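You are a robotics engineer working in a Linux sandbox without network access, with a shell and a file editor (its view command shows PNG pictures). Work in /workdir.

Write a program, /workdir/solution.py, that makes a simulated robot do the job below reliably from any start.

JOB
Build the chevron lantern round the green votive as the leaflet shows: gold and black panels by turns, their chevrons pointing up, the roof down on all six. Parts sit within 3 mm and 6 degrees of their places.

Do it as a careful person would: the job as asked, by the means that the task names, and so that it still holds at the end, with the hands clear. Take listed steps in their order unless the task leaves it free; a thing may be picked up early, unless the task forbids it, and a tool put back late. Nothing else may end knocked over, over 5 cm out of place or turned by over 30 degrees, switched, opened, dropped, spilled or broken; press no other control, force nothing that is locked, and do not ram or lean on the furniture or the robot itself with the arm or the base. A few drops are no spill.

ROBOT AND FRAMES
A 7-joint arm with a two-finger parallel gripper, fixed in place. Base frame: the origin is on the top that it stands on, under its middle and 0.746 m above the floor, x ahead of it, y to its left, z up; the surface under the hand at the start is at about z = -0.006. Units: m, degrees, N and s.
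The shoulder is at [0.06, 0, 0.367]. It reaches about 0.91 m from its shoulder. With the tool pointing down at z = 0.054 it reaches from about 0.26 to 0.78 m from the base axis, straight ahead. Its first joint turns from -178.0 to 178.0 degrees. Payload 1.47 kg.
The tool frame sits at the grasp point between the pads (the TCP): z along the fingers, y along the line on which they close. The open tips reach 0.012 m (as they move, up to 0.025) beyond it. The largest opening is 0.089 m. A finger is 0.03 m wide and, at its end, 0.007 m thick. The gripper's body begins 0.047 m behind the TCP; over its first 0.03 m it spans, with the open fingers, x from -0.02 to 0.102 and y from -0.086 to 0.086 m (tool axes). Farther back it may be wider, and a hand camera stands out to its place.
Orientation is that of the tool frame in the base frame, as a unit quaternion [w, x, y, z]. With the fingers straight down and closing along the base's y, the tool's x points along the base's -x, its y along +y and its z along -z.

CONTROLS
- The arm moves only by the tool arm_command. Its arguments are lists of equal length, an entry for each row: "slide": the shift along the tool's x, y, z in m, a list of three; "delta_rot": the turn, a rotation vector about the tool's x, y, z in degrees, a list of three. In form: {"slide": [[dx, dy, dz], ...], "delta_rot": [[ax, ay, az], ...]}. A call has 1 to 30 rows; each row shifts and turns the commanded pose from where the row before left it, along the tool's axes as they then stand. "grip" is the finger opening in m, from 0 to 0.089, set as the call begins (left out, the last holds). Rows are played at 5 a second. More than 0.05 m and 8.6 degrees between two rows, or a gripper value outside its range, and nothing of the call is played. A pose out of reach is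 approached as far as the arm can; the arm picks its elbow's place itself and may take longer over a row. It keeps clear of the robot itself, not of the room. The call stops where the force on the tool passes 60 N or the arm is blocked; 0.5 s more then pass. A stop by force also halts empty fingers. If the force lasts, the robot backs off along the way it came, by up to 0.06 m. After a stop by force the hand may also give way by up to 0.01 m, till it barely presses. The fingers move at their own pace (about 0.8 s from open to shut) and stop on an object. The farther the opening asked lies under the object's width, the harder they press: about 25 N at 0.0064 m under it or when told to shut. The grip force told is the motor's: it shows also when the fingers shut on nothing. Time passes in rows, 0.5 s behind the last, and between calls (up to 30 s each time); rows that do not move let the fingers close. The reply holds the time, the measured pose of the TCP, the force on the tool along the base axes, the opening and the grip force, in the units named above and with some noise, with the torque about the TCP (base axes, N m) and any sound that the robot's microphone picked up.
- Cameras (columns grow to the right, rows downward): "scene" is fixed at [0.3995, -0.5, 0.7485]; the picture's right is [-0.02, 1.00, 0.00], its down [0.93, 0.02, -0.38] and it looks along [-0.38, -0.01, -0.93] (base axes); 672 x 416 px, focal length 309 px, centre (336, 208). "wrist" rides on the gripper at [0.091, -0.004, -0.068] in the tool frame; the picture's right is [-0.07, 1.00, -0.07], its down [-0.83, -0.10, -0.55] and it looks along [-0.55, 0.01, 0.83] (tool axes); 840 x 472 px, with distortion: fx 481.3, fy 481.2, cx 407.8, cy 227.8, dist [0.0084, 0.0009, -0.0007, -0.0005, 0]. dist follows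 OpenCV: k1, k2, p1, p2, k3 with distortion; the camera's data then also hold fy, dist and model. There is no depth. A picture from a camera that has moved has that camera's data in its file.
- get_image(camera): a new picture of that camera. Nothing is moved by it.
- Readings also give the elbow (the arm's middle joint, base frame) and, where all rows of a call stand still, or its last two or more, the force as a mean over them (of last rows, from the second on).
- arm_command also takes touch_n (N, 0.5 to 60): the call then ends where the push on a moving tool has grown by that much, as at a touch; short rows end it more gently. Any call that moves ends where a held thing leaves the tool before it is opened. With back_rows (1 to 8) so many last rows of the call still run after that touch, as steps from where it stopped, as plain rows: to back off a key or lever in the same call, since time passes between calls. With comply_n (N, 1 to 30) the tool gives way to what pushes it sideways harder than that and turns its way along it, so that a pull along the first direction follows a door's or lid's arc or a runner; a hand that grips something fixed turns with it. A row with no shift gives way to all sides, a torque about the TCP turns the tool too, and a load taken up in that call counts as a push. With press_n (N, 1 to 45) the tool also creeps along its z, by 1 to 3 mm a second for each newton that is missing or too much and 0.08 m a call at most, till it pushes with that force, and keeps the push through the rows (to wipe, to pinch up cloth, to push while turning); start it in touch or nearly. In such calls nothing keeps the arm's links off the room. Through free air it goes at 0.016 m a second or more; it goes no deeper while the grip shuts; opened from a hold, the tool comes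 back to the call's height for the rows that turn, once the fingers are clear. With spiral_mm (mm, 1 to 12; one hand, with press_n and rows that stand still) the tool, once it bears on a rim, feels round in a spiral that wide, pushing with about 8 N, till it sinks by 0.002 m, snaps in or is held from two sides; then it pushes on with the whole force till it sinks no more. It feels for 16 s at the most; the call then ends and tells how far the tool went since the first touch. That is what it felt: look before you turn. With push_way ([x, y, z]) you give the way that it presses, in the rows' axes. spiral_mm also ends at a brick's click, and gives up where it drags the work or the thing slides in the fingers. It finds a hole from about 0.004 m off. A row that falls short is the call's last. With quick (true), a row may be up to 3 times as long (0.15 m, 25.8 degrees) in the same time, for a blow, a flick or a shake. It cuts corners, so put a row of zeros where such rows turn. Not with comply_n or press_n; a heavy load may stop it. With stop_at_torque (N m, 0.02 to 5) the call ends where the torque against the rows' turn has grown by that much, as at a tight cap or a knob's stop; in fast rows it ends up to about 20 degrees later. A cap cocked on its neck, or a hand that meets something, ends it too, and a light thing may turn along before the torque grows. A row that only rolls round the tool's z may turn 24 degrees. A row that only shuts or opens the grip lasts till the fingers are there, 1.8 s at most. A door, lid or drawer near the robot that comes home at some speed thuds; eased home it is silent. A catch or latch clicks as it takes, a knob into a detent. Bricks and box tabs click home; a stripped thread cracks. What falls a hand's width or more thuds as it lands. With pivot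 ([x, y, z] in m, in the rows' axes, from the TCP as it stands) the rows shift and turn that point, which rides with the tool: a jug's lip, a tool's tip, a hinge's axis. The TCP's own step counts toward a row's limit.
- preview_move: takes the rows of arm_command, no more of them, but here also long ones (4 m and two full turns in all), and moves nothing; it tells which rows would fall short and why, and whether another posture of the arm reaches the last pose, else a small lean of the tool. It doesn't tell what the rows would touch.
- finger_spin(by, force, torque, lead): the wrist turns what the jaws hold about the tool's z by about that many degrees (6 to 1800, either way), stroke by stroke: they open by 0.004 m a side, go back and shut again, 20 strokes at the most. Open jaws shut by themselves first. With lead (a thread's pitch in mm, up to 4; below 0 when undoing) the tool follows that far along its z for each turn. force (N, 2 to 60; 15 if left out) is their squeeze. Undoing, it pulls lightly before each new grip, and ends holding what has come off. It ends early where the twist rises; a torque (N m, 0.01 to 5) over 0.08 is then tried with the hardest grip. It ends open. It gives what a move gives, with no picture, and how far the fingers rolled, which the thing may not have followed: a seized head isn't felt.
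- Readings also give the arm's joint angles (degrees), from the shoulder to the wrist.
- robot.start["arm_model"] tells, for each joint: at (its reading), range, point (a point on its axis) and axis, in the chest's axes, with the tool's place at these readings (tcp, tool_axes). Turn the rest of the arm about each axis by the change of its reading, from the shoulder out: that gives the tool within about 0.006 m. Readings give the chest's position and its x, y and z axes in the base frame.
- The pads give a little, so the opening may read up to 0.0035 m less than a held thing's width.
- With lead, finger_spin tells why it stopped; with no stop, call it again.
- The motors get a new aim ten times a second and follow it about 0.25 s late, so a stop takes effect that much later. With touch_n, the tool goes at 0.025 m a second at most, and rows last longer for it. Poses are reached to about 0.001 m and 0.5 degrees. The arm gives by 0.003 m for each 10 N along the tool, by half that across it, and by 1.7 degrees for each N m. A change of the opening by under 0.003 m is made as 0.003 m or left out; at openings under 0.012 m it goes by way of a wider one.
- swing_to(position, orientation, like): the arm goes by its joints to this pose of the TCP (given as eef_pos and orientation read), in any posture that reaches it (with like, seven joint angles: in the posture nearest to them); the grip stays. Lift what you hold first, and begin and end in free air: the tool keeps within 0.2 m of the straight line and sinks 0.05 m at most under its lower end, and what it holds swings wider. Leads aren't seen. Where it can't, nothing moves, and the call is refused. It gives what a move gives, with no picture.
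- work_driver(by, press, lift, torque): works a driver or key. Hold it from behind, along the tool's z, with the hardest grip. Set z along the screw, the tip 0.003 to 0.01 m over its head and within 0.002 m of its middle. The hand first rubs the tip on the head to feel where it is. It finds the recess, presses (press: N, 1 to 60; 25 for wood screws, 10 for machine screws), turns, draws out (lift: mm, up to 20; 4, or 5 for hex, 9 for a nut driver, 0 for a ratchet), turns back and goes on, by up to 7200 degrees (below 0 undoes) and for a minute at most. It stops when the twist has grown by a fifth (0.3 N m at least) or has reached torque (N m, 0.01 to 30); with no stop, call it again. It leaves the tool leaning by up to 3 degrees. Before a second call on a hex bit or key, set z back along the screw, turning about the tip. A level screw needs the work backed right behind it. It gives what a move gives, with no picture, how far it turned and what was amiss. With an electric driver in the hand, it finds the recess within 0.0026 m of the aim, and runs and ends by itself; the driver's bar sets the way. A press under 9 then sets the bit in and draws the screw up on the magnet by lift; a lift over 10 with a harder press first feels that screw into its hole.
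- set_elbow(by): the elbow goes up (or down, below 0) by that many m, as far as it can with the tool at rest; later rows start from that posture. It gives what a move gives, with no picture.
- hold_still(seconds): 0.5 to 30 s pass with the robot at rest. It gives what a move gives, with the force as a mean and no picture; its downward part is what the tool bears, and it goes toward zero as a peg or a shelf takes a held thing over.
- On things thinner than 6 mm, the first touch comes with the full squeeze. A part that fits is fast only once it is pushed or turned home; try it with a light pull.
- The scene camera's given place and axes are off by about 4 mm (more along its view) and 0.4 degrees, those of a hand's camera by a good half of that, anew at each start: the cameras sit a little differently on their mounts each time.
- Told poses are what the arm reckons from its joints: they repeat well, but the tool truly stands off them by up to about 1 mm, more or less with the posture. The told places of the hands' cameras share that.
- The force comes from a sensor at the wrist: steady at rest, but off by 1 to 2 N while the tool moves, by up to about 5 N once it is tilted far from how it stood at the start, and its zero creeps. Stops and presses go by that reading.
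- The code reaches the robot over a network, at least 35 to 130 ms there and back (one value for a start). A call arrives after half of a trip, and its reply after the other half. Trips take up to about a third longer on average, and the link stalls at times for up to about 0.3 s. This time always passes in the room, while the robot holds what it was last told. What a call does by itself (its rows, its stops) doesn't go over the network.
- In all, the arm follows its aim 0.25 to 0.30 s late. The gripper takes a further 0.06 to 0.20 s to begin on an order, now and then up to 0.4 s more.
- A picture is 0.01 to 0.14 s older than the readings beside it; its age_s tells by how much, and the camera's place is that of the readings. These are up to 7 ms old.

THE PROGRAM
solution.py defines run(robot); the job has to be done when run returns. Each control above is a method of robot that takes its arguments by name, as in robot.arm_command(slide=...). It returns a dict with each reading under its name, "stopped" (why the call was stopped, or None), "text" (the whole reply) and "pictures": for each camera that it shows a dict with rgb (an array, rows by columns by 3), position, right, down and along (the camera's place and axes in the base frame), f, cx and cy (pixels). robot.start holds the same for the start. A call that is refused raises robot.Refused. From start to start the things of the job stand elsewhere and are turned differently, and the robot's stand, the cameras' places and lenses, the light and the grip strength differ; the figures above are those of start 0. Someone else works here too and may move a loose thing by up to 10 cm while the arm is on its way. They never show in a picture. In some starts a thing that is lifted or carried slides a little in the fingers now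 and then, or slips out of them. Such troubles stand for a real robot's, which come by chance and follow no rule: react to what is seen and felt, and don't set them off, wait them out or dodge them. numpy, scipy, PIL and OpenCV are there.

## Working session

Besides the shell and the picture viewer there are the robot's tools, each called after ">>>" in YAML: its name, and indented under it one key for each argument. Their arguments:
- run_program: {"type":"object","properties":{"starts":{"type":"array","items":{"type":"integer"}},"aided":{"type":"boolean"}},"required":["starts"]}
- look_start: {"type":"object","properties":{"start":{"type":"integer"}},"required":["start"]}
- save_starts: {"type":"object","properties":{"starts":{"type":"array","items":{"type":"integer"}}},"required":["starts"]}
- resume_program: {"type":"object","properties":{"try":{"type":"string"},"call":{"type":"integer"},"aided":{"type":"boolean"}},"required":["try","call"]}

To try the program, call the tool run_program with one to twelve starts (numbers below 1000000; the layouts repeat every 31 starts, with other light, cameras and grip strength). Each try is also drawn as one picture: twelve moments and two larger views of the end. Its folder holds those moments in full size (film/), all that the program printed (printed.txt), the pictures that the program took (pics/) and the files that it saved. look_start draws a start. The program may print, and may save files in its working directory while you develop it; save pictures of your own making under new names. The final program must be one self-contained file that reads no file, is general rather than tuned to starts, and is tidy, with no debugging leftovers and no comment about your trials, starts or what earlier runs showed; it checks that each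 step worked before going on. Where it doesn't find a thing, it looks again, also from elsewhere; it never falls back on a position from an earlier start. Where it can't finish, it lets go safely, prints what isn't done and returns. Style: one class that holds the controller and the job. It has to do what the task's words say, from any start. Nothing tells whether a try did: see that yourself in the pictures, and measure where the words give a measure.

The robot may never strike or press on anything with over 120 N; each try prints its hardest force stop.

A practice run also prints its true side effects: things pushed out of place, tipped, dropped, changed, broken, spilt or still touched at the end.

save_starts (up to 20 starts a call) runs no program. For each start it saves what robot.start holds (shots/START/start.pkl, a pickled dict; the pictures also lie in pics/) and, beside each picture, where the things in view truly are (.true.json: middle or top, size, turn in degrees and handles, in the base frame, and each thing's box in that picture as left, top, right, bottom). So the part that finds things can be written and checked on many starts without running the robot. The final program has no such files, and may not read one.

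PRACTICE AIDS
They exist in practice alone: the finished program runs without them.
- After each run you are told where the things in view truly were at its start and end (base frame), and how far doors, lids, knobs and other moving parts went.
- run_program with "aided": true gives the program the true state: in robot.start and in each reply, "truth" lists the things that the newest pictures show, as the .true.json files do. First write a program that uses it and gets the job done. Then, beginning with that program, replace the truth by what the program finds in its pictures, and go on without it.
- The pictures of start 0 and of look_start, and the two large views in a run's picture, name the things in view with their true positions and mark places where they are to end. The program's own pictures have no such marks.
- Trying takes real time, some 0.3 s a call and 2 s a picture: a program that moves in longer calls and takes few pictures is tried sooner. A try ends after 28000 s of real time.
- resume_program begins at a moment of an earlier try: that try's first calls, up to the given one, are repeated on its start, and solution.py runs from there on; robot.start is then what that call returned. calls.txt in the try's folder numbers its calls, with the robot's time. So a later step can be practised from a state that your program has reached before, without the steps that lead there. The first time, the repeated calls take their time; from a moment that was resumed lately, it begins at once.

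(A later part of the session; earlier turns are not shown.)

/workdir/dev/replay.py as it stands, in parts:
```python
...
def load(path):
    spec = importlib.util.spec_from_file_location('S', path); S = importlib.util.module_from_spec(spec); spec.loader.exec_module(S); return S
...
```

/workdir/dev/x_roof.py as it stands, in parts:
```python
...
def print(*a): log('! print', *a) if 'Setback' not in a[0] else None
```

```bash
cd /workdir && cat > dev/ghost.py <<'E'
import pickle,glob,sys,numpy as np
np.set_printoptions(suppress=True)
n=0;g=0
for r in sorted(sum((glob.glob('runs/%s_*/rec.pkl'%a) for a in sys.argv[1:]),[])):
    c=pickle.load(open(r,'rb'))
    for i,(name,kw,o) in enumerate(c):
        if name=='arm_command' and 'touch_n' in kw and isinstance(o,dict) and o['stopped']:
            n+=1
            j=i-1
            while not isinstance(c[j][2],dict) or 'force' not in c[j][2]: j-=1
            d=np.array(o['force'])-np.array(c[j][2]['force'])
            if np.linalg.norm(d)<0.35*kw['touch_n']:
                g+=1;print(r.split('/')[1],i,kw['touch_n'],'gap',o['finger_gap'],'z',o['eef_pos'][2],d.round(1),o['stopped'][:50])
print(n,g)
E
python3 dev/ghost.py 027 028 031
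```

```text
027_start31 27 5 gap 0.0598 z 0.0571 [ 0.  -0.1 -0.5] stopped in row 17: the force on the tool changed b
027_start31 45 4 gap 0.0032 z 0.11 [0.2 0.1 0.7] stopped in row 20: the force on the tool changed b
027_start31 59 2.5 gap 0.0032 z 0.117 [0.5 0.3 0.6] stopped in row 27: the force on the tool changed b
027_start31 61 4 gap 0.0032 z 0.1034 [-0.4  1.   0.5] stopped in row 20: the force on the tool changed b
027_start31 93 4 gap 0.0032 z 0.1116 [0.4 0.8 0.9] stopped in row 20: the force on the tool changed b
027_start31 108 2.5 gap 0.0032 z 0.1169 [-0.1  0.4  0.5] stopped in row 27: the force on the tool changed b
027_start31 124 2.5 gap 0.0032 z 0.1225 [-0.3  0.2  0.4] stopped in row 24: the force on the tool changed b
027_start31 143 5 gap 0.0385 z 0.176 [ 0.1 -0.5  0.7] stopped in row 24: the force on the tool changed b
027_start32 27 5 gap 0.0601 z 0.0543 [-0.3  0.3  1.2] stopped in row 17: the force on the tool changed b
027_start32 44 4 gap 0.0033 z 0.1117 [ 0.6 -0.8 -0.7] stopped in row 4: the force on the tool changed by
027_start32 50 2.5 gap 0.0033 z 0.1166 [0.  0.2 0.7] stopped in row 25: the force on the tool changed b
027_start32 52 4 gap 0.0033 z 0.1157 [-0.7  0.1  0.5] stopped in row 5: the force on the tool changed by
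027_start32 66 2.5 gap 0.0033 z 0.1169 [ 0.5 -0.4  0.3] stopped in row 25: the force on the tool changed b
027_start32 74 2.5 gap 0.0033 z 0.1201 [0.1 0.2 0.4] stopped in row 23: the force on the tool changed b
027_start32 76 4 gap 0.0033 z 0.1208 [-0.6 -0.2  1.2] stopped in row 5: the force on the tool changed by
027_start32 82 2.5 gap 0.0033 z 0.1211 [-0.3 -0.1  0.4] stopped in row 22: the force on the tool changed b
027_start32 84 4 gap 0.0033 z 0.1206 [-0.1 -0.2  1.2] stopped in row 7: the force on the tool changed by
027_start32 101 3.0 gap 0.0033 z 0.1033 [-0.3  0.2  0.9] stopped in row 18: the force on the tool changed b
027_start32 144 2.5 gap 0.0033 z 0.1138 [0.  0.5 0.6] stopped in row 27: the force on the tool changed b
027_start32 146 4 gap 0.0033 z 0.1144 [-0.7  0.1 -1.2] stopped in row 4: the force on the tool changed by
027_start32 152 2.5 gap 0.0033 z 0.1168 [-0.2  0.4  0.4] stopped in row 25: the force on the tool changed b
027_start32 154 4 gap 0.0033 z 0.1177 [-0.2 -0.2  1. ] stopped in row 6: the force on the tool changed by
027_start32 162 4 gap 0.0033 z 0.1139 [-0.1  0.1 -0.1] stopped in row 5: the force on the tool changed by
027_start32 168 2.5 gap 0.0033 z 0.1181 [-0.1 -0.1  0.6] stopped in row 24: the force on the tool changed b
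027_start32 170 4 gap 0.0033 z 0.117 [-0.1  0.   0.5] stopped in row 7: the force on the tool changed by
027_start32 222 2.5 gap 0.0033 z 0.1135 [0.2 0.4 0.6] stopped in row 27: the force on the tool changed b
027_start32 224 4 gap 0.0033 z 0.0998 [-0.4 -0.3  0.6] stopped in row 21: the force on the tool changed b
027_start32 238 2.5 gap 0.0033 z 0.1133 [0.3 0.4 0.6] stopped in row 27: the force on the tool changed b
027_start32 270 2.5 gap 0.0033 z 0.1139 [0.  0.1 0.8] stopped in row 27: the force on the tool changed b
027_start32 272 4 gap 0.0033 z 0.1001 [0.2 1.  0.5] stopped in row 21: the force on the tool changed b
027_start32 302 2.5 gap 0.0033 z 0.1135 [0.3 0.4 0.7] stopped in row 27: the force on the tool changed b
027_start32 323 5 gap 0.0387 z 0.1755 [0.3 0.  1.6] stopped in row 24: the force on the tool changed b
027_start41 27 5 gap 0.0585 z 0.0589 [ 0.1 -0.3  0. ] stopped in row 17: the force on the tool changed b
027_start41 42 2.5 gap 0.0031 z 0.1169 [-0.5 -0.4  0.1] stopped in row 27: the force on the tool changed b
027_start41 44 4 gap 0.0031 z 0.1037 [0.4 0.6 0.9] stopped in row 20: the force on the tool changed b
027_start41 58 2.5 gap 0.0031 z 0.117 [ 0.  -0.2  0.4] stopped in row 27: the force on the tool changed b
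027_start41 60 4 gap 0.0031 z 0.1037 [ 0.5 -0.7  0.2] stopped in row 20: the force on the tool changed b
027_start41 76 4 gap 0.0031 z 0.1038 [0.7 0.2 0.3] stopped in row 20: the force on the tool changed b
027_start41 90 2.5 gap 0.0031 z 0.1173 [0.  0.1 0.7] stopped in row 27: the force on the tool changed b
027_start41 92 4 gap 0.0031 z 0.1039 [0.1 0.  0.7] stopped in row 20: the force on the tool changed b
027_start41 106 2.5 gap 0.0031 z 0.1207 [0.  0.  0.3] stopped in row 25: the force on the tool changed b
027_start41 122 2.5 gap 0.0031 z 0.1174 [-0.2 -0.3  0.6] stopped in row 27: the force on the tool changed b
027_start41 124 4 gap 0.0031 z 0.104 [ 0.5 -0.4  0.3] stopped in row 20: the force on the tool changed b
027_start41 141 5 gap 0.0378 z 0.1789 [-0.1  0.2  1.7] stopped in row 24: the force on the tool changed b
027_start44 27 5 gap 0.0518 z 0.0487 [ 0.2 -0.1  1.6] stopped in row 18: the force on the tool changed b
027_start44 42 2.5 gap 0.0029 z 0.101 [-0.2  0.   0.5] stopped in row 27: the force on the tool changed b
027_start44 76 4 gap 0.0029 z 0.0891 [-1.1  0.2  0.7] stopped in row 18: the force on the tool changed b
027_start44 92 4 gap 0.0029 z 0.0889 [-0.3  0.6  1.2] stopped in row 18: the force on the tool changed b
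027_start44 106 2.5 gap 0.0029 z 0.1011 [0.  0.2 0.4] stopped in row 27: the force on the tool changed b
027_start44 108 4 gap 0.0029 z 0.089 [-0.1  0.7  1.1] stopped in row 19: the force on the tool changed b
027_start44 122 2.5 gap 0.0029 z 0.101 [-0.2  0.1  0.6] stopped in row 27: the force on the tool changed b
027_start44 141 5 gap 0.0335 z 0.1614 [0.1 0.1 0.6] stopped in row 25: the force on the tool changed b
027_start46 27 5 gap 0.058 z 0.0507 [-0.3 -0.1  0.9] stopped in row 18: the force on the tool changed b
027_start46 42 2.5 gap 0.0031 z 0.1096 [-0.1  0.   0.7] stopped in row 27: the force on the tool changed b
027_start46 58 2.5 gap 0.0031 z 0.1094 [-0.1 -0.2  0.7] stopped in row 27: the force on the tool changed b
027_start46 112 3.0 gap 0.0608 z 0.0188 [ 0.  -0.1  0.1] stopped in row 18: the force on the tool changed b
027_start46 133 3.0 gap 0.0499 z 0.0182 [0.3 0.1 0.5] stopped in row 18: the force on the tool changed b
027_start46 171 3.0 gap 0.0608 z 0.0176 [-0.4  0.2  0.5] stopped in row 16: the force on the tool changed b
027_start46 210 3.0 gap 0.0608 z 0.0174 [-0.3  0.1  0.6] stopped in row 16: the force on the tool changed b
027_start46 238 8 gap 0.0499 z 0.0873 [ 0.6 -0.4  0.1] stopped in row 23: the force on the tool changed b
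027_start46 286 2.5 gap 0.0031 z 0.109 [0.1 0.1 0.7] stopped in row 27: the force on the tool changed b
027_start46 302 2.5 gap 0.0031 z 0.1092 [-0.3 -0.2  0.7] stopped in row 27: the force on the tool changed b
027_start46 323 5 gap 0.0375 z 0.1684 [-0.1 -0.1  1.2] stopped in row 24: the force on the tool changed b
027_start51 27 5 gap 0.052 z 0.0554 [ 0.1 -0.1  0. ] stopped in row 13: the force on the tool changed b
027_start51 42 3.0 gap 0.052 z 0.0394 [-0.2 -0.2 -0.1] stopped in row 19: the force on the tool changed b
027_start51 63 5 gap 0.052 z 0.0475 [-0.1 -0.4 -0.3] stopped in row 18: the force on the tool changed b
027_start51 78 2.5 gap 0.0027 z 0.0998 [-0.4  0.1  0.6] stopped in row 27: the force on the tool changed b
027_start51 110 2.5 gap 0.0027 z 0.0997 [0.5 0.1 0.3] stopped in row 27: the force on the tool changed b
027_start51 158 2.5 gap 0.0027 z 0.0996 [-0.5 -0.1  0.6] stopped in row 27: the force on the tool changed b
027_start60 27 5 gap 0.0518 z 0.0424 [ 0.  -0.2  0.3] stopped in row 16: the force on the tool changed b
027_start60 42 2.5 gap 0.0029 z 0.0946 [ 0.2 -0.2  0.6] stopped in row 27: the force on the tool changed b
027_start60 58 2.5 gap 0.0029 z 0.0944 [-0.1 -0.1  0.3] stopped in row 27: the force on the tool changed b
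027_start60 74 2.5 gap 0.0029 z 0.0944 [-0.1 -0.2  0.7] stopped in row 27: the force on the tool changed b
027_start60 76 4 gap 0.0029 z 0.0828 [ 0.  -0.7  0.4] stopped in row 18: the force on the tool changed b
027_start60 90 2.5 gap 0.0029 z 0.0947 [-0.3 -0.1  0.8] stopped in row 27: the force on the tool changed b
027_start60 108 4 gap 0.0029 z 0.083 [-0.8 -1.   0.5] stopped in row 18: the force on the tool changed b
027_start60 141 5 gap 0.0335 z 0.1541 [0.2 0.  0.6] stopped in row 24: the force on the tool changed b
027_start61 27 5 gap 0.0596 z 0.0611 [0.  0.1 1.6] stopped in row 18: the force on the tool changed b
027_start61 44 4 gap 0.0032 z 0.1073 [0.8 0.2 0.2] stopped in row 20: the force on the tool changed b
027_start61 58 2.5 gap 0.0032 z 0.1208 [0.  0.  0.8] stopped in row 27: the force on the tool changed b
027_start61 60 4 gap 0.0032 z 0.1072 [ 0.8 -1.   0.5] stopped in row 20: the force on the tool changed b
027_start61 76 4 gap 0.0032 z 0.1067 [-0.1  0.4  0.4] stopped in row 20: the force on the tool changed b
027_start61 90 2.5 gap 0.0032 z 0.1208 [-0.1  0.   0.6] stopped in row 27: the force on the tool changed b
027_start61 108 4 gap 0.0032 z 0.1069 [0.2 0.2 0.5] stopped in row 21: the force on the tool changed b
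027_start61 122 2.5 gap 0.0032 z 0.1208 [ 0.1 -0.1  0.7] stopped in row 27: the force on the tool changed b
028_start32 27 5 gap 0.0601 z 0.0556 [0.  0.  0.8] stopped in row 17: the force on the tool changed b
028_start32 45 8 gap 0.0033 z 0.1016 [-1.7 -0.4  0.5] stopped in row 22: the force on the tool changed b
028_start32 61 8 gap 0.0033 z 0.1077 [-0.6  1.7  1.6] stopped in row 23: the force on the tool changed b
028_start32 75 2.5 gap 0.0033 z 0.1227 [ 0.1 -0.3  0.8] stopped in row 23: the force on the tool changed b
028_start32 77 8 gap 0.0033 z 0.1087 [ 0.1  1.  -0.9] stopped in row 23: the force on the tool changed b
028_start32 109 8 gap 0.0033 z 0.1013 [-0.8 -0.5  0. ] stopped in row 23: the force on the tool changed b
028_start32 123 2.5 gap 0.0033 z 0.1153 [-0.2 -0.2  0.5] stopped in row 27: the force on the tool changed b
028_start32 125 8 gap 0.0033 z 0.1013 [-0.6  0.7  1. ] stopped in row 22: the force on the tool changed b
028_start51 27 5 gap 0.052 z 0.0472 [0.2 0.1 0.1] stopped in row 17: the force on the tool changed b
028_start51 43 2.5 gap 0.0027 z 0.1007 [ 0.1 -0.4  0.7] stopped in row 26: the force on the tool changed b
028_start51 45 8 gap 0.0027 z 0.0885 [-1.8 -0.8  0.2] stopped in row 20: the force on the tool changed b
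028_start51 61 8 gap 0.0027 z 0.0884 [-1.4  0.2  0.7] stopped in row 20: the force on the tool changed b
028_start51 75 2.5 gap 0.0027 z 0.1028 [-0.3  0.  -0.1] stopped in row 25: the force on the tool changed b
028_start51 77 8 gap 0.0027 z 0.0884 [-1.1 -0.5  0.4] stopped in row 22: the force on the tool changed b
028_start51 91 2.5 gap 0.0027 z 0.1004 [ 0.  -0.1  0.6] stopped in row 26: the force on the tool changed b
028_start51 93 8 gap 0.0027 z 0.0884 [-0.6 -1.   0.4] stopped in row 21: the force on the tool changed b
028_start51 107 2.5 gap 0.0027 z 0.1004 [0.1 0.3 0.7] stopped in row 26: the force on the tool changed b
028_start51 109 8 gap 0.0027 z 0.0882 [-1.3  0.   0.3] stopped in row 20: the force on the tool changed b
028_start51 123 2.5 gap 0.0027 z 0.1007 [-0.2 -0.4  0.5] stopped in row 26: the force on the tool changed b
028_start63 27 5 gap 0.0605 z 0.0554 [0.  0.4 1.1] stopped in row 18: the force on the tool changed b
028_start63 43 2.5 gap 0.0031 z 0.1163 [0.  0.1 0.7] stopped in row 26: the force on the tool changed b
028_start63 45 8 gap 0.0031 z 0.1024 [-2.2 -0.2  0.5] stopped in row 22: the force on the tool changed b
028_start63 61 8 gap 0.0031 z 0.1022 [-0.9  1.3  0.9] stopped in row 22: the force on the tool changed b
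028_start63 77 8 gap 0.0031 z 0.1027 [0.2 2.  0.9] stopped in row 22: the force on the tool changed b
028_start63 91 2.5 gap 0.0031 z 0.1158 [ 0.  -0.1  0.7] stopped in row 26: the force on the tool changed b
028_start63 93 8 gap 0.0031 z 0.1021 [0.4 1.2 1. ] stopped in row 22: the force on the tool changed b
028_start63 107 2.5 gap 0.0031 z 0.116 [-0.1  0.   0.8] stopped in row 26: the force on the tool changed b
028_start63 109 8 gap 0.0031 z 0.1021 [-1.  -0.1  0.8] stopped in row 23: the force on the tool changed b
028_start63 125 8 gap 0.0031 z 0.1022 [-1.2  1.4  0.8] stopped in row 22: the force on the tool changed b
028_start63 142 5 gap 0.0389 z 0.1779 [ 0.3 -0.2  0.2] stopped in row 25: the force on the tool changed b
028_start64 27 5 gap 0.0558 z 0.0568 [-0.8  0.  -0.3] stopped in row 19: the force on the tool changed b
028_start64 45 8 gap 0.0027 z 0.0994 [-1.1 -0.5  0.6] stopped in row 22: the force on the tool changed b
028_start64 61 8 gap 0.0027 z 0.0994 [-0.5  0.6  0.8] stopped in row 22: the force on the tool changed b
028_start64 77 8 gap 0.0027 z 0.099 [-0.5 -0.5  0.8] stopped in row 23: the force on the tool changed b
028_start64 91 2.5 gap 0.0027 z 0.112 [-0.4  0.   0.1] stopped in row 27: the force on the tool changed b
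028_start64 93 8 gap 0.0027 z 0.0988 [-0.2 -1.5  0.9] stopped in row 22: the force on the tool changed b
028_start64 109 8 gap 0.0027 z 0.1046 [-1.  -0.7  0.4] stopped in row 22: the force on the tool changed b
028_start64 123 2.5 gap 0.0027 z 0.1307 [-0.4  0.   0.6] stopped in row 15: the force on the tool changed b
028_start64 125 8 gap 0.0027 z 0.1175 [-1.2  1.1  0.6] stopped in row 23: the force on the tool changed b
028_start65 27 5 gap 0.0567 z 0.0504 [ 0.2 -0.2  0.4] stopped in row 17: the force on the tool changed b
028_start65 45 8 gap 0.0032 z 0.0947 [-0.2  0.2  0.3] stopped in row 22: the force on the tool changed b
028_start65 61 8 gap 0.0032 z 0.1012 [ 2.3 -0.9  0. ] stopped in row 22: the force on the tool changed b
028_start65 75 2.5 gap 0.0032 z 0.1142 [0.  0.  0.2] stopped in row 23: the force on the tool changed b
028_start65 77 8 gap 0.0032 z 0.101 [-0.3  0.5  1. ] stopped in row 22: the force on the tool changed b
028_start65 91 2.5 gap 0.0032 z 0.1126 [-0.4 -0.2  0.5] stopped in row 24: the force on the tool changed b
028_start65 93 8 gap 0.0032 z 0.0995 [-0.5  0.1  1. ] stopped in row 22: the force on the tool changed b
028_start65 145 3.0 gap 0.0589 z 0.0138 [-0.1  0.1  0.3] stopped in row 17: the force on the tool changed b
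028_start65 166 3.0 gap 0.0491 z 0.0156 [-0.3  0.1  0.3] stopped in row 18: the force on the tool changed b
028_start65 198 3.0 gap 0.0589 z 0.018 [ 0.  -0.3  0.9] stopped in row 17: the force on the tool changed b
028_start65 222 2.5 gap 0.0489 z 0.0726 [0.  0.2 0.7] stopped in row 26: the force on the tool changed b
028_start65 224 8 gap 0.0489 z 0.0588 [-2.2 -1.5  0.3] stopped in row 20: the force on the tool changed b
028_start65 240 2.5 gap 0.0032 z 0.1174 [-0.4 -0.3  0.7] stopped in row 21: the force on the tool changed b
028_start65 242 8 gap 0.0032 z 0.1043 [-0.2 -0.6  0.9] stopped in row 23: the force on the tool changed b
028_start65 295 5 gap 0.0367 z 0.1681 [0.1 0.2 0.8] stopped in row 23: the force on the tool changed b
028_start67 29 5 gap 0.0592 z 0.0592 [0.1 0.2 1.4] stopped in row 18: the force on the tool changed b
028_start67 48 8 gap 0.0032 z 0.1054 [-0.4 -0.6  1. ] stopped in row 23: the force on the tool changed b
028_start67 62 2.5 gap 0.0032 z 0.1196 [-0.1  0.2  0.7] stopped in row 27: the force on the tool changed b
028_start67 64 8 gap 0.0032 z 0.1058 [-0.8 -0.5  1. ] stopped in row 22: the force on the tool changed b
< truncated lines 144-155 >
...[-0.5  0.   0.6] stopped in row 27: the force on the tool changed b
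028_start68 77 8 gap 0.003 z 0.0969 [-0.3 -1.  -0.2] stopped in row 21: the force on the tool changed b
028_start68 109 8 gap 0.003 z 0.0966 [-1.2  0.   0.6] stopped in row 22: the force on the tool changed b
028_start68 123 2.5 gap 0.003 z 0.1098 [-0.2  0.6  0.4] stopped in row 27: the force on the tool changed b
028_start68 125 8 gap 0.003 z 0.0972 [-1.2  0.6  1.1] stopped in row 21: the force on the tool changed b
028_start68 142 5 gap 0.0355 z 0.1705 [0.  0.1 1.3] stopped in row 24: the force on the tool changed b
031_start66 27 5 gap 0.0575 z 0.0498 [ 0.1 -0.2  0.2] stopped in row 19: the force on the tool changed b
031_start66 46 8 gap 0.0031 z 0.1001 [-1.7 -0.1  0.9] stopped in row 22: the force on the tool changed b
031_start66 62 8 gap 0.0031 z 0.0981 [0.  0.  0.7] stopped in row 23: the force on the tool changed b
031_start66 78 8 gap 0.0031 z 0.0945 [0.4 1.  0.5] stopped in row 23: the force on the tool changed b
031_start66 163 2.5 gap 0.0031 z 0.112 [ 0.  -0.2  0.7] stopped in row 24: the force on the tool changed b
031_start66 165 8 gap 0.0031 z 0.0988 [0.2 1.7 1.1] stopped in row 22: the force on the tool changed b
031_start66 179 2.5 gap 0.0031 z 0.1082 [ 0.3 -0.1  0.7] stopped in row 27: the force on the tool changed b
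031_start66 202 5 gap 0.0371 z 0.1694 [0.2 0.2 0.6] stopped in row 25: the force on the tool changed b
031_start69 27 5 gap 0.06 z 0.0535 [0.2 0.  1.4] stopped in row 18: the force on the tool changed b
031_start69 43 2.5 gap 0.0032 z 0.1129 [-0.3  0.1  0.6] stopped in row 27: the force on the tool changed b
031_start69 45 8 gap 0.0032 z 0.0992 [ 0.2 -0.4  1.2] stopped in row 22: the force on the tool changed b
031_start69 61 8 gap 0.0032 z 0.0996 [ 0.3 -0.5  0.4] stopped in row 22: the force on the tool changed b
031_start69 77 8 gap 0.0032 z 0.0994 [0.  0.8 1. ] stopped in row 23: the force on the tool changed b
031_start69 91 2.5 gap 0.0032 z 0.1135 [0.4 0.1 0.3] stopped in row 27: the force on the tool changed b
031_start69 93 8 gap 0.0032 z 0.0996 [-1.4  0.4  1.2] stopped in row 22: the force on the tool changed b
031_start69 109 8 gap 0.0032 z 0.0989 [-0.2  0.2  0.1] stopped in row 22: the force on the tool changed b
031_start69 125 8 gap 0.0032 z 0.0996 [0.3 0.4 1. ] stopped in row 22: the force on the tool changed b
031_start69 144 5 gap 0.0388 z 0.1738 [ 0.3 -0.4  1.6] stopped in row 24: the force on the tool changed b
031_start70 27 5 gap 0.0532 z 0.0501 [0.2 0.1 0.1] stopped in row 17: the force on the tool changed b
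031_start70 43 2.5 gap 0.0028 z 0.1026 [-0.3  0.   0.4] stopped in row 27: the force on the tool changed b
031_start70 45 8 gap 0.0028 z 0.0906 [-1.4 -0.5  0.6] stopped in row 19: the force on the tool changed b
031_start70 59 2.5 gap 0.0028 z 0.1032 [-0.2 -0.1  0.5] stopped in row 27: the force on the tool changed b
031_start70 61 8 gap 0.0028 z 0.0909 [-1.5  1.2  1.3] stopped in row 19: the force on the tool changed b
031_start70 75 2.5 gap 0.0028 z 0.1027 [-0.3 -0.1  0.8] stopped in row 26: the force on the tool changed b
031_start70 77 8 gap 0.0028 z 0.0903 [-0.8 -1.6  0.6] stopped in row 20: the force on the tool changed b
031_start70 121 2.5 gap 0.0028 z 0.1079 [ 0.  -0.1  0.7] stopped in row 23: the force on the tool changed b
031_start70 123 8 gap 0.0028 z 0.0954 [-0.2 -1.6  0.3] stopped in row 20: the force on the tool changed b
031_start70 139 8 gap 0.0028 z 0.0909 [-1.5  0.   0.7] stopped in row 20: the force on the tool changed b
031_start70 155 8 gap 0.0028 z 0.1257 [0.  0.4 1.6] stopped in row 11: the force on the tool changed b
031_start70 184 5 gap 0.0344 z 0.1615 [ 0.  -0.2  1.5] stopped in row 24: the force on the tool changed b
031_start71 27 5 gap 0.0541 z 0.046 [-0.1  0.   0.2] stopped in row 18: the force on the tool changed b
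031_start71 45 8 gap 0.0027 z 0.0936 [-1.1 -0.1  1.1] stopped in row 21: the force on the tool changed b
031_start71 59 2.5 gap 0.0027 z 0.1005 [-0.1 -0.1  0.6] stopped in row 26: the force on the tool changed b
031_start71 61 8 gap 0.0027 z 0.0877 [-1.1  0.3  0.6] stopped in row 20: the force on the tool changed b
031_start71 75 2.5 gap 0.0027 z 0.1045 [-0.1  0.   0.4] stopped in row 24: the force on the tool changed b
031_start71 77 8 gap 0.0027 z 0.0919 [1.  1.6 0.5] stopped in row 21: the force on the tool changed b
031_start71 91 2.5 gap 0.0027 z 0.1005 [-0.2  0.   0.7] stopped in row 26: the force on the tool changed b
031_start71 93 8 gap 0.0027 z 0.088 [-0.4  2.2  0.6] stopped in row 20: the force on the tool changed b
031_start71 107 2.5 gap 0.0027 z 0.1009 [-0.1 -0.1  0.5] stopped in row 26: the force on the tool changed b
031_start71 109 8 gap 0.0027 z 0.0882 [-1.5  0.2  0.5] stopped in row 20: the force on the tool changed b
031_start71 125 8 gap 0.0027 z 0.0952 [-1.4  0.8  0.4] stopped in row 22: the force on the tool changed b
031_start71 161 5 gap 0.0348 z 0.1588 [0.3 0.  0.2] stopped in row 23: the force on the tool changed b
031_start73 27 5 gap 0.0525 z 0.0511 [ 0.1 -0.2  0. ] stopped in row 18: the force on the tool changed b
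031_start73 43 2.5 gap 0.0029 z 0.1032 [-0.2 -0.1  0.4] stopped in row 26: the force on the tool changed b
031_start73 45 8 gap 0.0029 z 0.0912 [-1.5 -0.7  0.9] stopped in row 19: the force on the tool changed b
031_start73 59 2.5 gap 0.0029 z 0.1035 [0.2 0.1 0.5] stopped in row 27: the force on the tool changed b
031_start73 61 8 gap 0.0029 z 0.0915 [-1.7  0.7  0.8] stopped in row 19: the force on the tool changed b
031_start73 75 2.5 gap 0.0029 z 0.1037 [-0.1  0.1  0.8] stopped in row 26: the force on the tool changed b
031_start73 77 8 gap 0.0029 z 0.092 [-0.2 -0.7  0.4] stopped in row 20: the force on the tool changed b
031_start73 93 8 gap 0.0029 z 0.0916 [ 0.6 -1.8  0.2] stopped in row 19: the force on the tool changed b
031_start73 107 2.5 gap 0.0029 z 0.1037 [0.  0.  0.5] stopped in row 27: the force on the tool changed b
031_start73 109 8 gap 0.0029 z 0.0917 [-1.2 -0.8  0.5] stopped in row 19: the force on the tool changed b
031_start73 125 8 gap 0.0029 z 0.0916 [-0.6 -0.2  0.6] stopped in row 20: the force on the tool changed b
031_start74 27 5 gap 0.0583 z 0.0555 [ 0.3 -0.1  0.7] stopped in row 17: the force on the tool changed b
031_start74 43 2.5 gap 0.0031 z 0.115 [-0.1  0.   0.7] stopped in row 27: the force on the tool changed b
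031_start74 45 8 gap 0.0031 z 0.1012 [0.4 0.7 0.5] stopped in row 23: the force on the tool changed b
031_start74 59 2.5 gap 0.0031 z 0.1143 [ 0.4 -0.2  0.6] stopped in row 27: the force on the tool changed b
031_start74 61 8 gap 0.0031 z 0.1008 [0.6 0.6 0.9] stopped in row 22: the force on the tool changed b
031_start74 75 2.5 gap 0.0031 z 0.1356 [ 0.1 -0.1  0.5] stopped in row 14: the force on the tool changed b
031_start74 77 8 gap 0.0031 z 0.1221 [ 0.2 -0.8  0.7] stopped in row 23: the force on the tool changed b
031_start74 91 2.5 gap 0.0031 z 0.1141 [-0.4  0.3  0.5] stopped in row 27: the force on the tool changed b
031_start74 93 8 gap 0.0031 z 0.1011 [-0.5  0.1  1.4] stopped in row 22: the force on the tool changed b
031_start74 109 8 gap 0.0031 z 0.101 [-0.8  0.1  0.7] stopped in row 22: the force on the tool changed b
031_start74 125 8 gap 0.0031 z 0.1015 [ 0.5 -0.7  0.7] stopped in row 23: the force on the tool changed b
031_start74 144 5 gap 0.0375 z 0.1772 [-0.1  0.2  1.1] stopped in row 24: the force on the tool changed b
031_start76 27 5 gap 0.0573 z 0.0553 [-0.2 -0.1  0.5] stopped in row 18: the force on the tool changed b
031_start76 45 8 gap 0.0031 z 0.1008 [0.3 0.6 0.7] stopped in row 22: the force on the tool changed b
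031_start76 59 2.5 gap 0.0031 z 0.1194 [-0.4 -0.2  0.6] stopped in row 23: the force on the tool changed b
031_start76 61 8 gap 0.0031 z 0.1061 [ 0.5 -0.8  1.6] stopped in row 22: the force on the tool changed b
031_start76 75 2.5 gap 0.0031 z 0.114 [-0.1  0.   0.3] stopped in row 27: the force on the tool changed b
031_start76 77 8 gap 0.0031 z 0.1008 [-0.3  0.2  1.4] stopped in row 22: the force on the tool changed b
031_start76 197 3.0 gap 0.0601 z 0.023 [-0.1 -0.2  0.3] stopped in row 17: the force on the tool changed b
031_start76 252 3.0 gap 0.0601 z 0.0184 [-0.3  0.   0.9] stopped in row 18: the force on the tool changed b
031_start76 269 3.0 gap 0.0496 z 0.021 [0.2 0.  0.7] stopped in row 18: the force on the tool changed b
031_start76 314 3.0 gap 0.0595 z 0.0229 [-0.5  0.3  0.5] stopped in row 18: the force on the tool changed b
031_start76 337 2.5 gap 0.0496 z 0.1021 [0.2 0.1 0.6] stopped in row 26: the force on the tool changed b
031_start76 339 8 gap 0.0496 z 0.0882 [-0.9 -0.7  0.8] stopped in row 21: the force on the tool changed b
031_start76 355 2.5 gap 0.0031 z 0.1135 [-0.2  0.   0.1] stopped in row 27: the force on the tool changed b
031_start76 357 8 gap 0.0031 z 0.1005 [-0.5  0.2  0.5] stopped in row 21: the force on the tool changed b
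031_start76 371 2.5 gap 0.0031 z 0.114 [ 0.2 -0.4  0.7] stopped in row 27: the force on the tool changed b
031_start76 373 8 gap 0.0031 z 0.1048 [ 0.2 -0.9  0.4] stopped in row 19: the force on the tool changed b
031_start76 379 2.5 gap 0.0031 z 0.1181 [-0.2 -0.5  0.1] stopped in row 24: the force on the tool changed b
031_start76 381 8 gap 0.0031 z 0.1048 [-0.2 -0.6  0.8] stopped in row 22: the force on the tool changed b
031_start78 27 5 gap 0.0549 z 0.0537 [-0.2  0.   1. ] stopped in row 18: the force on the tool changed b
031_start78 45 8 gap 0.0028 z 0.096 [0.3 0.3 0.6] stopped in row 21: the force on the tool changed b
031_start78 61 8 gap 0.0028 z 0.0952 [ 1.4 -1.4  0.7] stopped in row 21: the force on the tool changed b
031_start78 75 2.5 gap 0.0028 z 0.1134 [-0.2 -0.3  0.5] stopped in row 23: the force on the tool changed b
031_start78 77 8 gap 0.0028 z 0.1007 [-0.5  1.   0.6] stopped in row 22: the force on the tool changed b
031_start78 91 2.5 gap 0.0028 z 0.1147 [-0.2  0.   0.6] stopped in row 23: the force on the tool changed b
031_start78 93 8 gap 0.0028 z 0.1028 [-0.1  1.5  0.4] stopped in row 21: the force on the tool changed b
031_start78 107 2.5 gap 0.0028 z 0.1079 [-0.2 -0.1  0.8] stopped in row 27: the force on the tool changed b
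031_start78 109 8 gap 0.0028 z 0.0956 [ 0.  -0.2  0.8] stopped in row 21: the force on the tool changed b
031_start78 125 8 gap 0.0028 z 0.0983 [-0.1 -0.7  1.1] stopped in row 21: the force on the tool changed b
031_start78 151 5 gap 0.0353 z 0.1686 [-0.3 -0.2  1.4] stopped in row 23: the force on the tool changed b
031_start79 27 5 gap 0.0515 z 0.0459 [-0.1  0.2 -0.2] stopped in row 18: the force on the tool changed b
031_start79 45 8 gap 0.0028 z 0.0906 [ 0.6 -0.1  0.9] stopped in row 20: the force on the tool changed b
031_start79 61 2.5 gap 0.0028 z 0.0975 [-0.2  0.   0.6] stopped in row 27: the force on the tool changed b
031_start79 63 8 gap 0.0028 z 0.0854 [-0.5 -0.7 -0.2] stopped in row 20: the force on the tool changed b
031_start79 77 2.5 gap 0.0028 z 0.0973 [-0.1 -0.3  0.4] stopped in row 27: the force on the tool changed b
031_start79 79 8 gap 0.0028 z 0.0852 [-0.3  2.   0.2] stopped in row 20: the force on the tool changed b
031_start79 95 8 gap 0.0028 z 0.0853 [0.4 1.1 0. ] stopped in row 19: the force on the tool changed b
031_start79 111 8 gap 0.0028 z 0.0855 [ 1.6 -0.4 -0.6] stopped in row 20: the force on the tool changed b
031_start79 125 2.5 gap 0.0028 z 0.1004 [ 0.3 -0.3  0.5] stopped in row 25: the force on the tool changed b
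031_start79 127 8 gap 0.0028 z 0.0886 [-0.5  0.3  0.8] stopped in row 19: the force on the tool changed b
031_start79 146 5 gap 0.0331 z 0.1549 [-0.1  0.   1.2] stopped in row 23: the force on the tool changed b
031_start80 43 5 gap 0.0528 z 0.0589 [-0.3 -0.2 -0.1] stopped in row 14: the force on the tool changed b
031_start80 82 5 gap 0.0528 z 0.0515 [-0.1 -0.1  0.6] stopped in row 17: the force on the tool changed b
031_start80 101 8 gap 0.0028 z 0.0915 [-1.4 -0.7  0.4] stopped in row 20: the force on the tool changed b
031_start80 117 8 gap 0.0028 z 0.0919 [-1.2  1.9  0.9] stopped in row 20: the force on the tool changed b
031_start80 149 8 gap 0.0028 z 0.092 [-1.  -2.4  0.9] stopped in row 20: the force on the tool changed b
031_start80 165 8 gap 0.0028 z 0.0918 [-1.3 -0.2  1.2] stopped in row 20: the force on the tool changed b
031_start80 181 8 gap 0.0028 z 0.1004 [-1.2  0.2  0.8] stopped in row 22: the force on the tool changed b
031_start80 200 5 gap 0.0368 z 0.1642 [0.1 0.6 1.4] stopped in row 24: the force on the tool changed b
031_start81 27 5 gap 0.0597 z 0.0594 [ 0.2 -0.2  0. ] stopped in row 16: the force on the tool changed b
031_start81 45 8 gap 0.0033 z 0.105 [-1.6 -1.7  1.2] stopped in row 21: the force on the tool changed b
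031_start81 61 8 gap 0.0033 z 0.1048 [-1.2  0.2  0.9] stopped in row 21: the force on the tool changed b
031_start81 77 8 gap 0.0033 z 0.1054 [-1.6  1.8  0.9] stopped in row 22: the force on the tool changed b
031_start81 93 8 gap 0.0033 z 0.1047 [-0.4  1.3  1.2] stopped in row 21: the force on the tool changed b
031_start81 107 2.5 gap 0.0033 z 0.1185 [-0.1  0.2  0.6] stopped in row 27: the force on the tool changed b
031_start81 109 8 gap 0.0033 z 0.1048 [-1.1 -0.4  0.9] stopped in row 21: the force on the tool changed b
031_start81 123 2.5 gap 0.0033 z 0.1186 [ 0.  -0.5  0.6] stopped in row 26: the force on the tool changed b
031_start81 125 8 gap 0.0033 z 0.1049 [-0.4  0.1  1.1] stopped in row 21: the force on the tool changed b
031_start81 144 5 gap 0.0383 z 0.1799 [-0.6 -0.2  0.2] stopped in row 23: the force on the tool changed b
031_start83 27 5 gap 0.0589 z 0.0563 [ 0.1  0.2 -0.3] stopped in row 18: the force on the tool changed b
031_start83 43 2.5 gap 0.0032 z 0.1145 [-0.1  0.1  0.7] stopped in row 27: the force on the tool changed b
031_start83 45 8 gap 0.0032 z 0.1008 [-0.2 -0.1  0.5] stopped in row 21: the force on the tool changed b
031_start83 59 2.5 gap 0.0032 z 0.114 [-0.1  0.2  0.4] stopped in row 27: the force on the tool changed b
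031_start83 61 8 gap 0.0032 z 0.1006 [-0.1 -0.3  0.7] stopped in row 21: the force on the tool changed b
031_start83 75 2.5 gap 0.0032 z 0.1147 [ 0.1 -0.1  0.7] stopped in row 27: the force on the tool changed b
031_start83 77 8 gap 0.0032 z 0.101 [-0.2  0.2  0.6] stopped in row 22: the force on the tool changed b
031_start83 91 2.5 gap 0.0032 z 0.115 [-0.3  0.1  0.4] stopped in row 26: the force on the tool changed b
031_start83 93 8 gap 0.0032 z 0.1014 [0.  2.4 0.4] stopped in row 21: the force on the tool changed b
031_start83 107 2.5 gap 0.0032 z 0.1148 [-0.3 -0.1  0.8] stopped in row 27: the force on the tool changed b
031_start83 109 8 gap 0.0032 z 0.1013 [-0.3  0.2  0.7] stopped in row 22: the force on the tool changed b
031_start83 125 8 gap 0.0032 z 0.1012 [-0.1 -0.7  1.3] stopped in row 22: the force on the tool changed b
031_start83 144 5 gap 0.0381 z 0.1741 [-0.1  0.2  1.2] stopped in row 23: the force on the tool changed b
428 296
```

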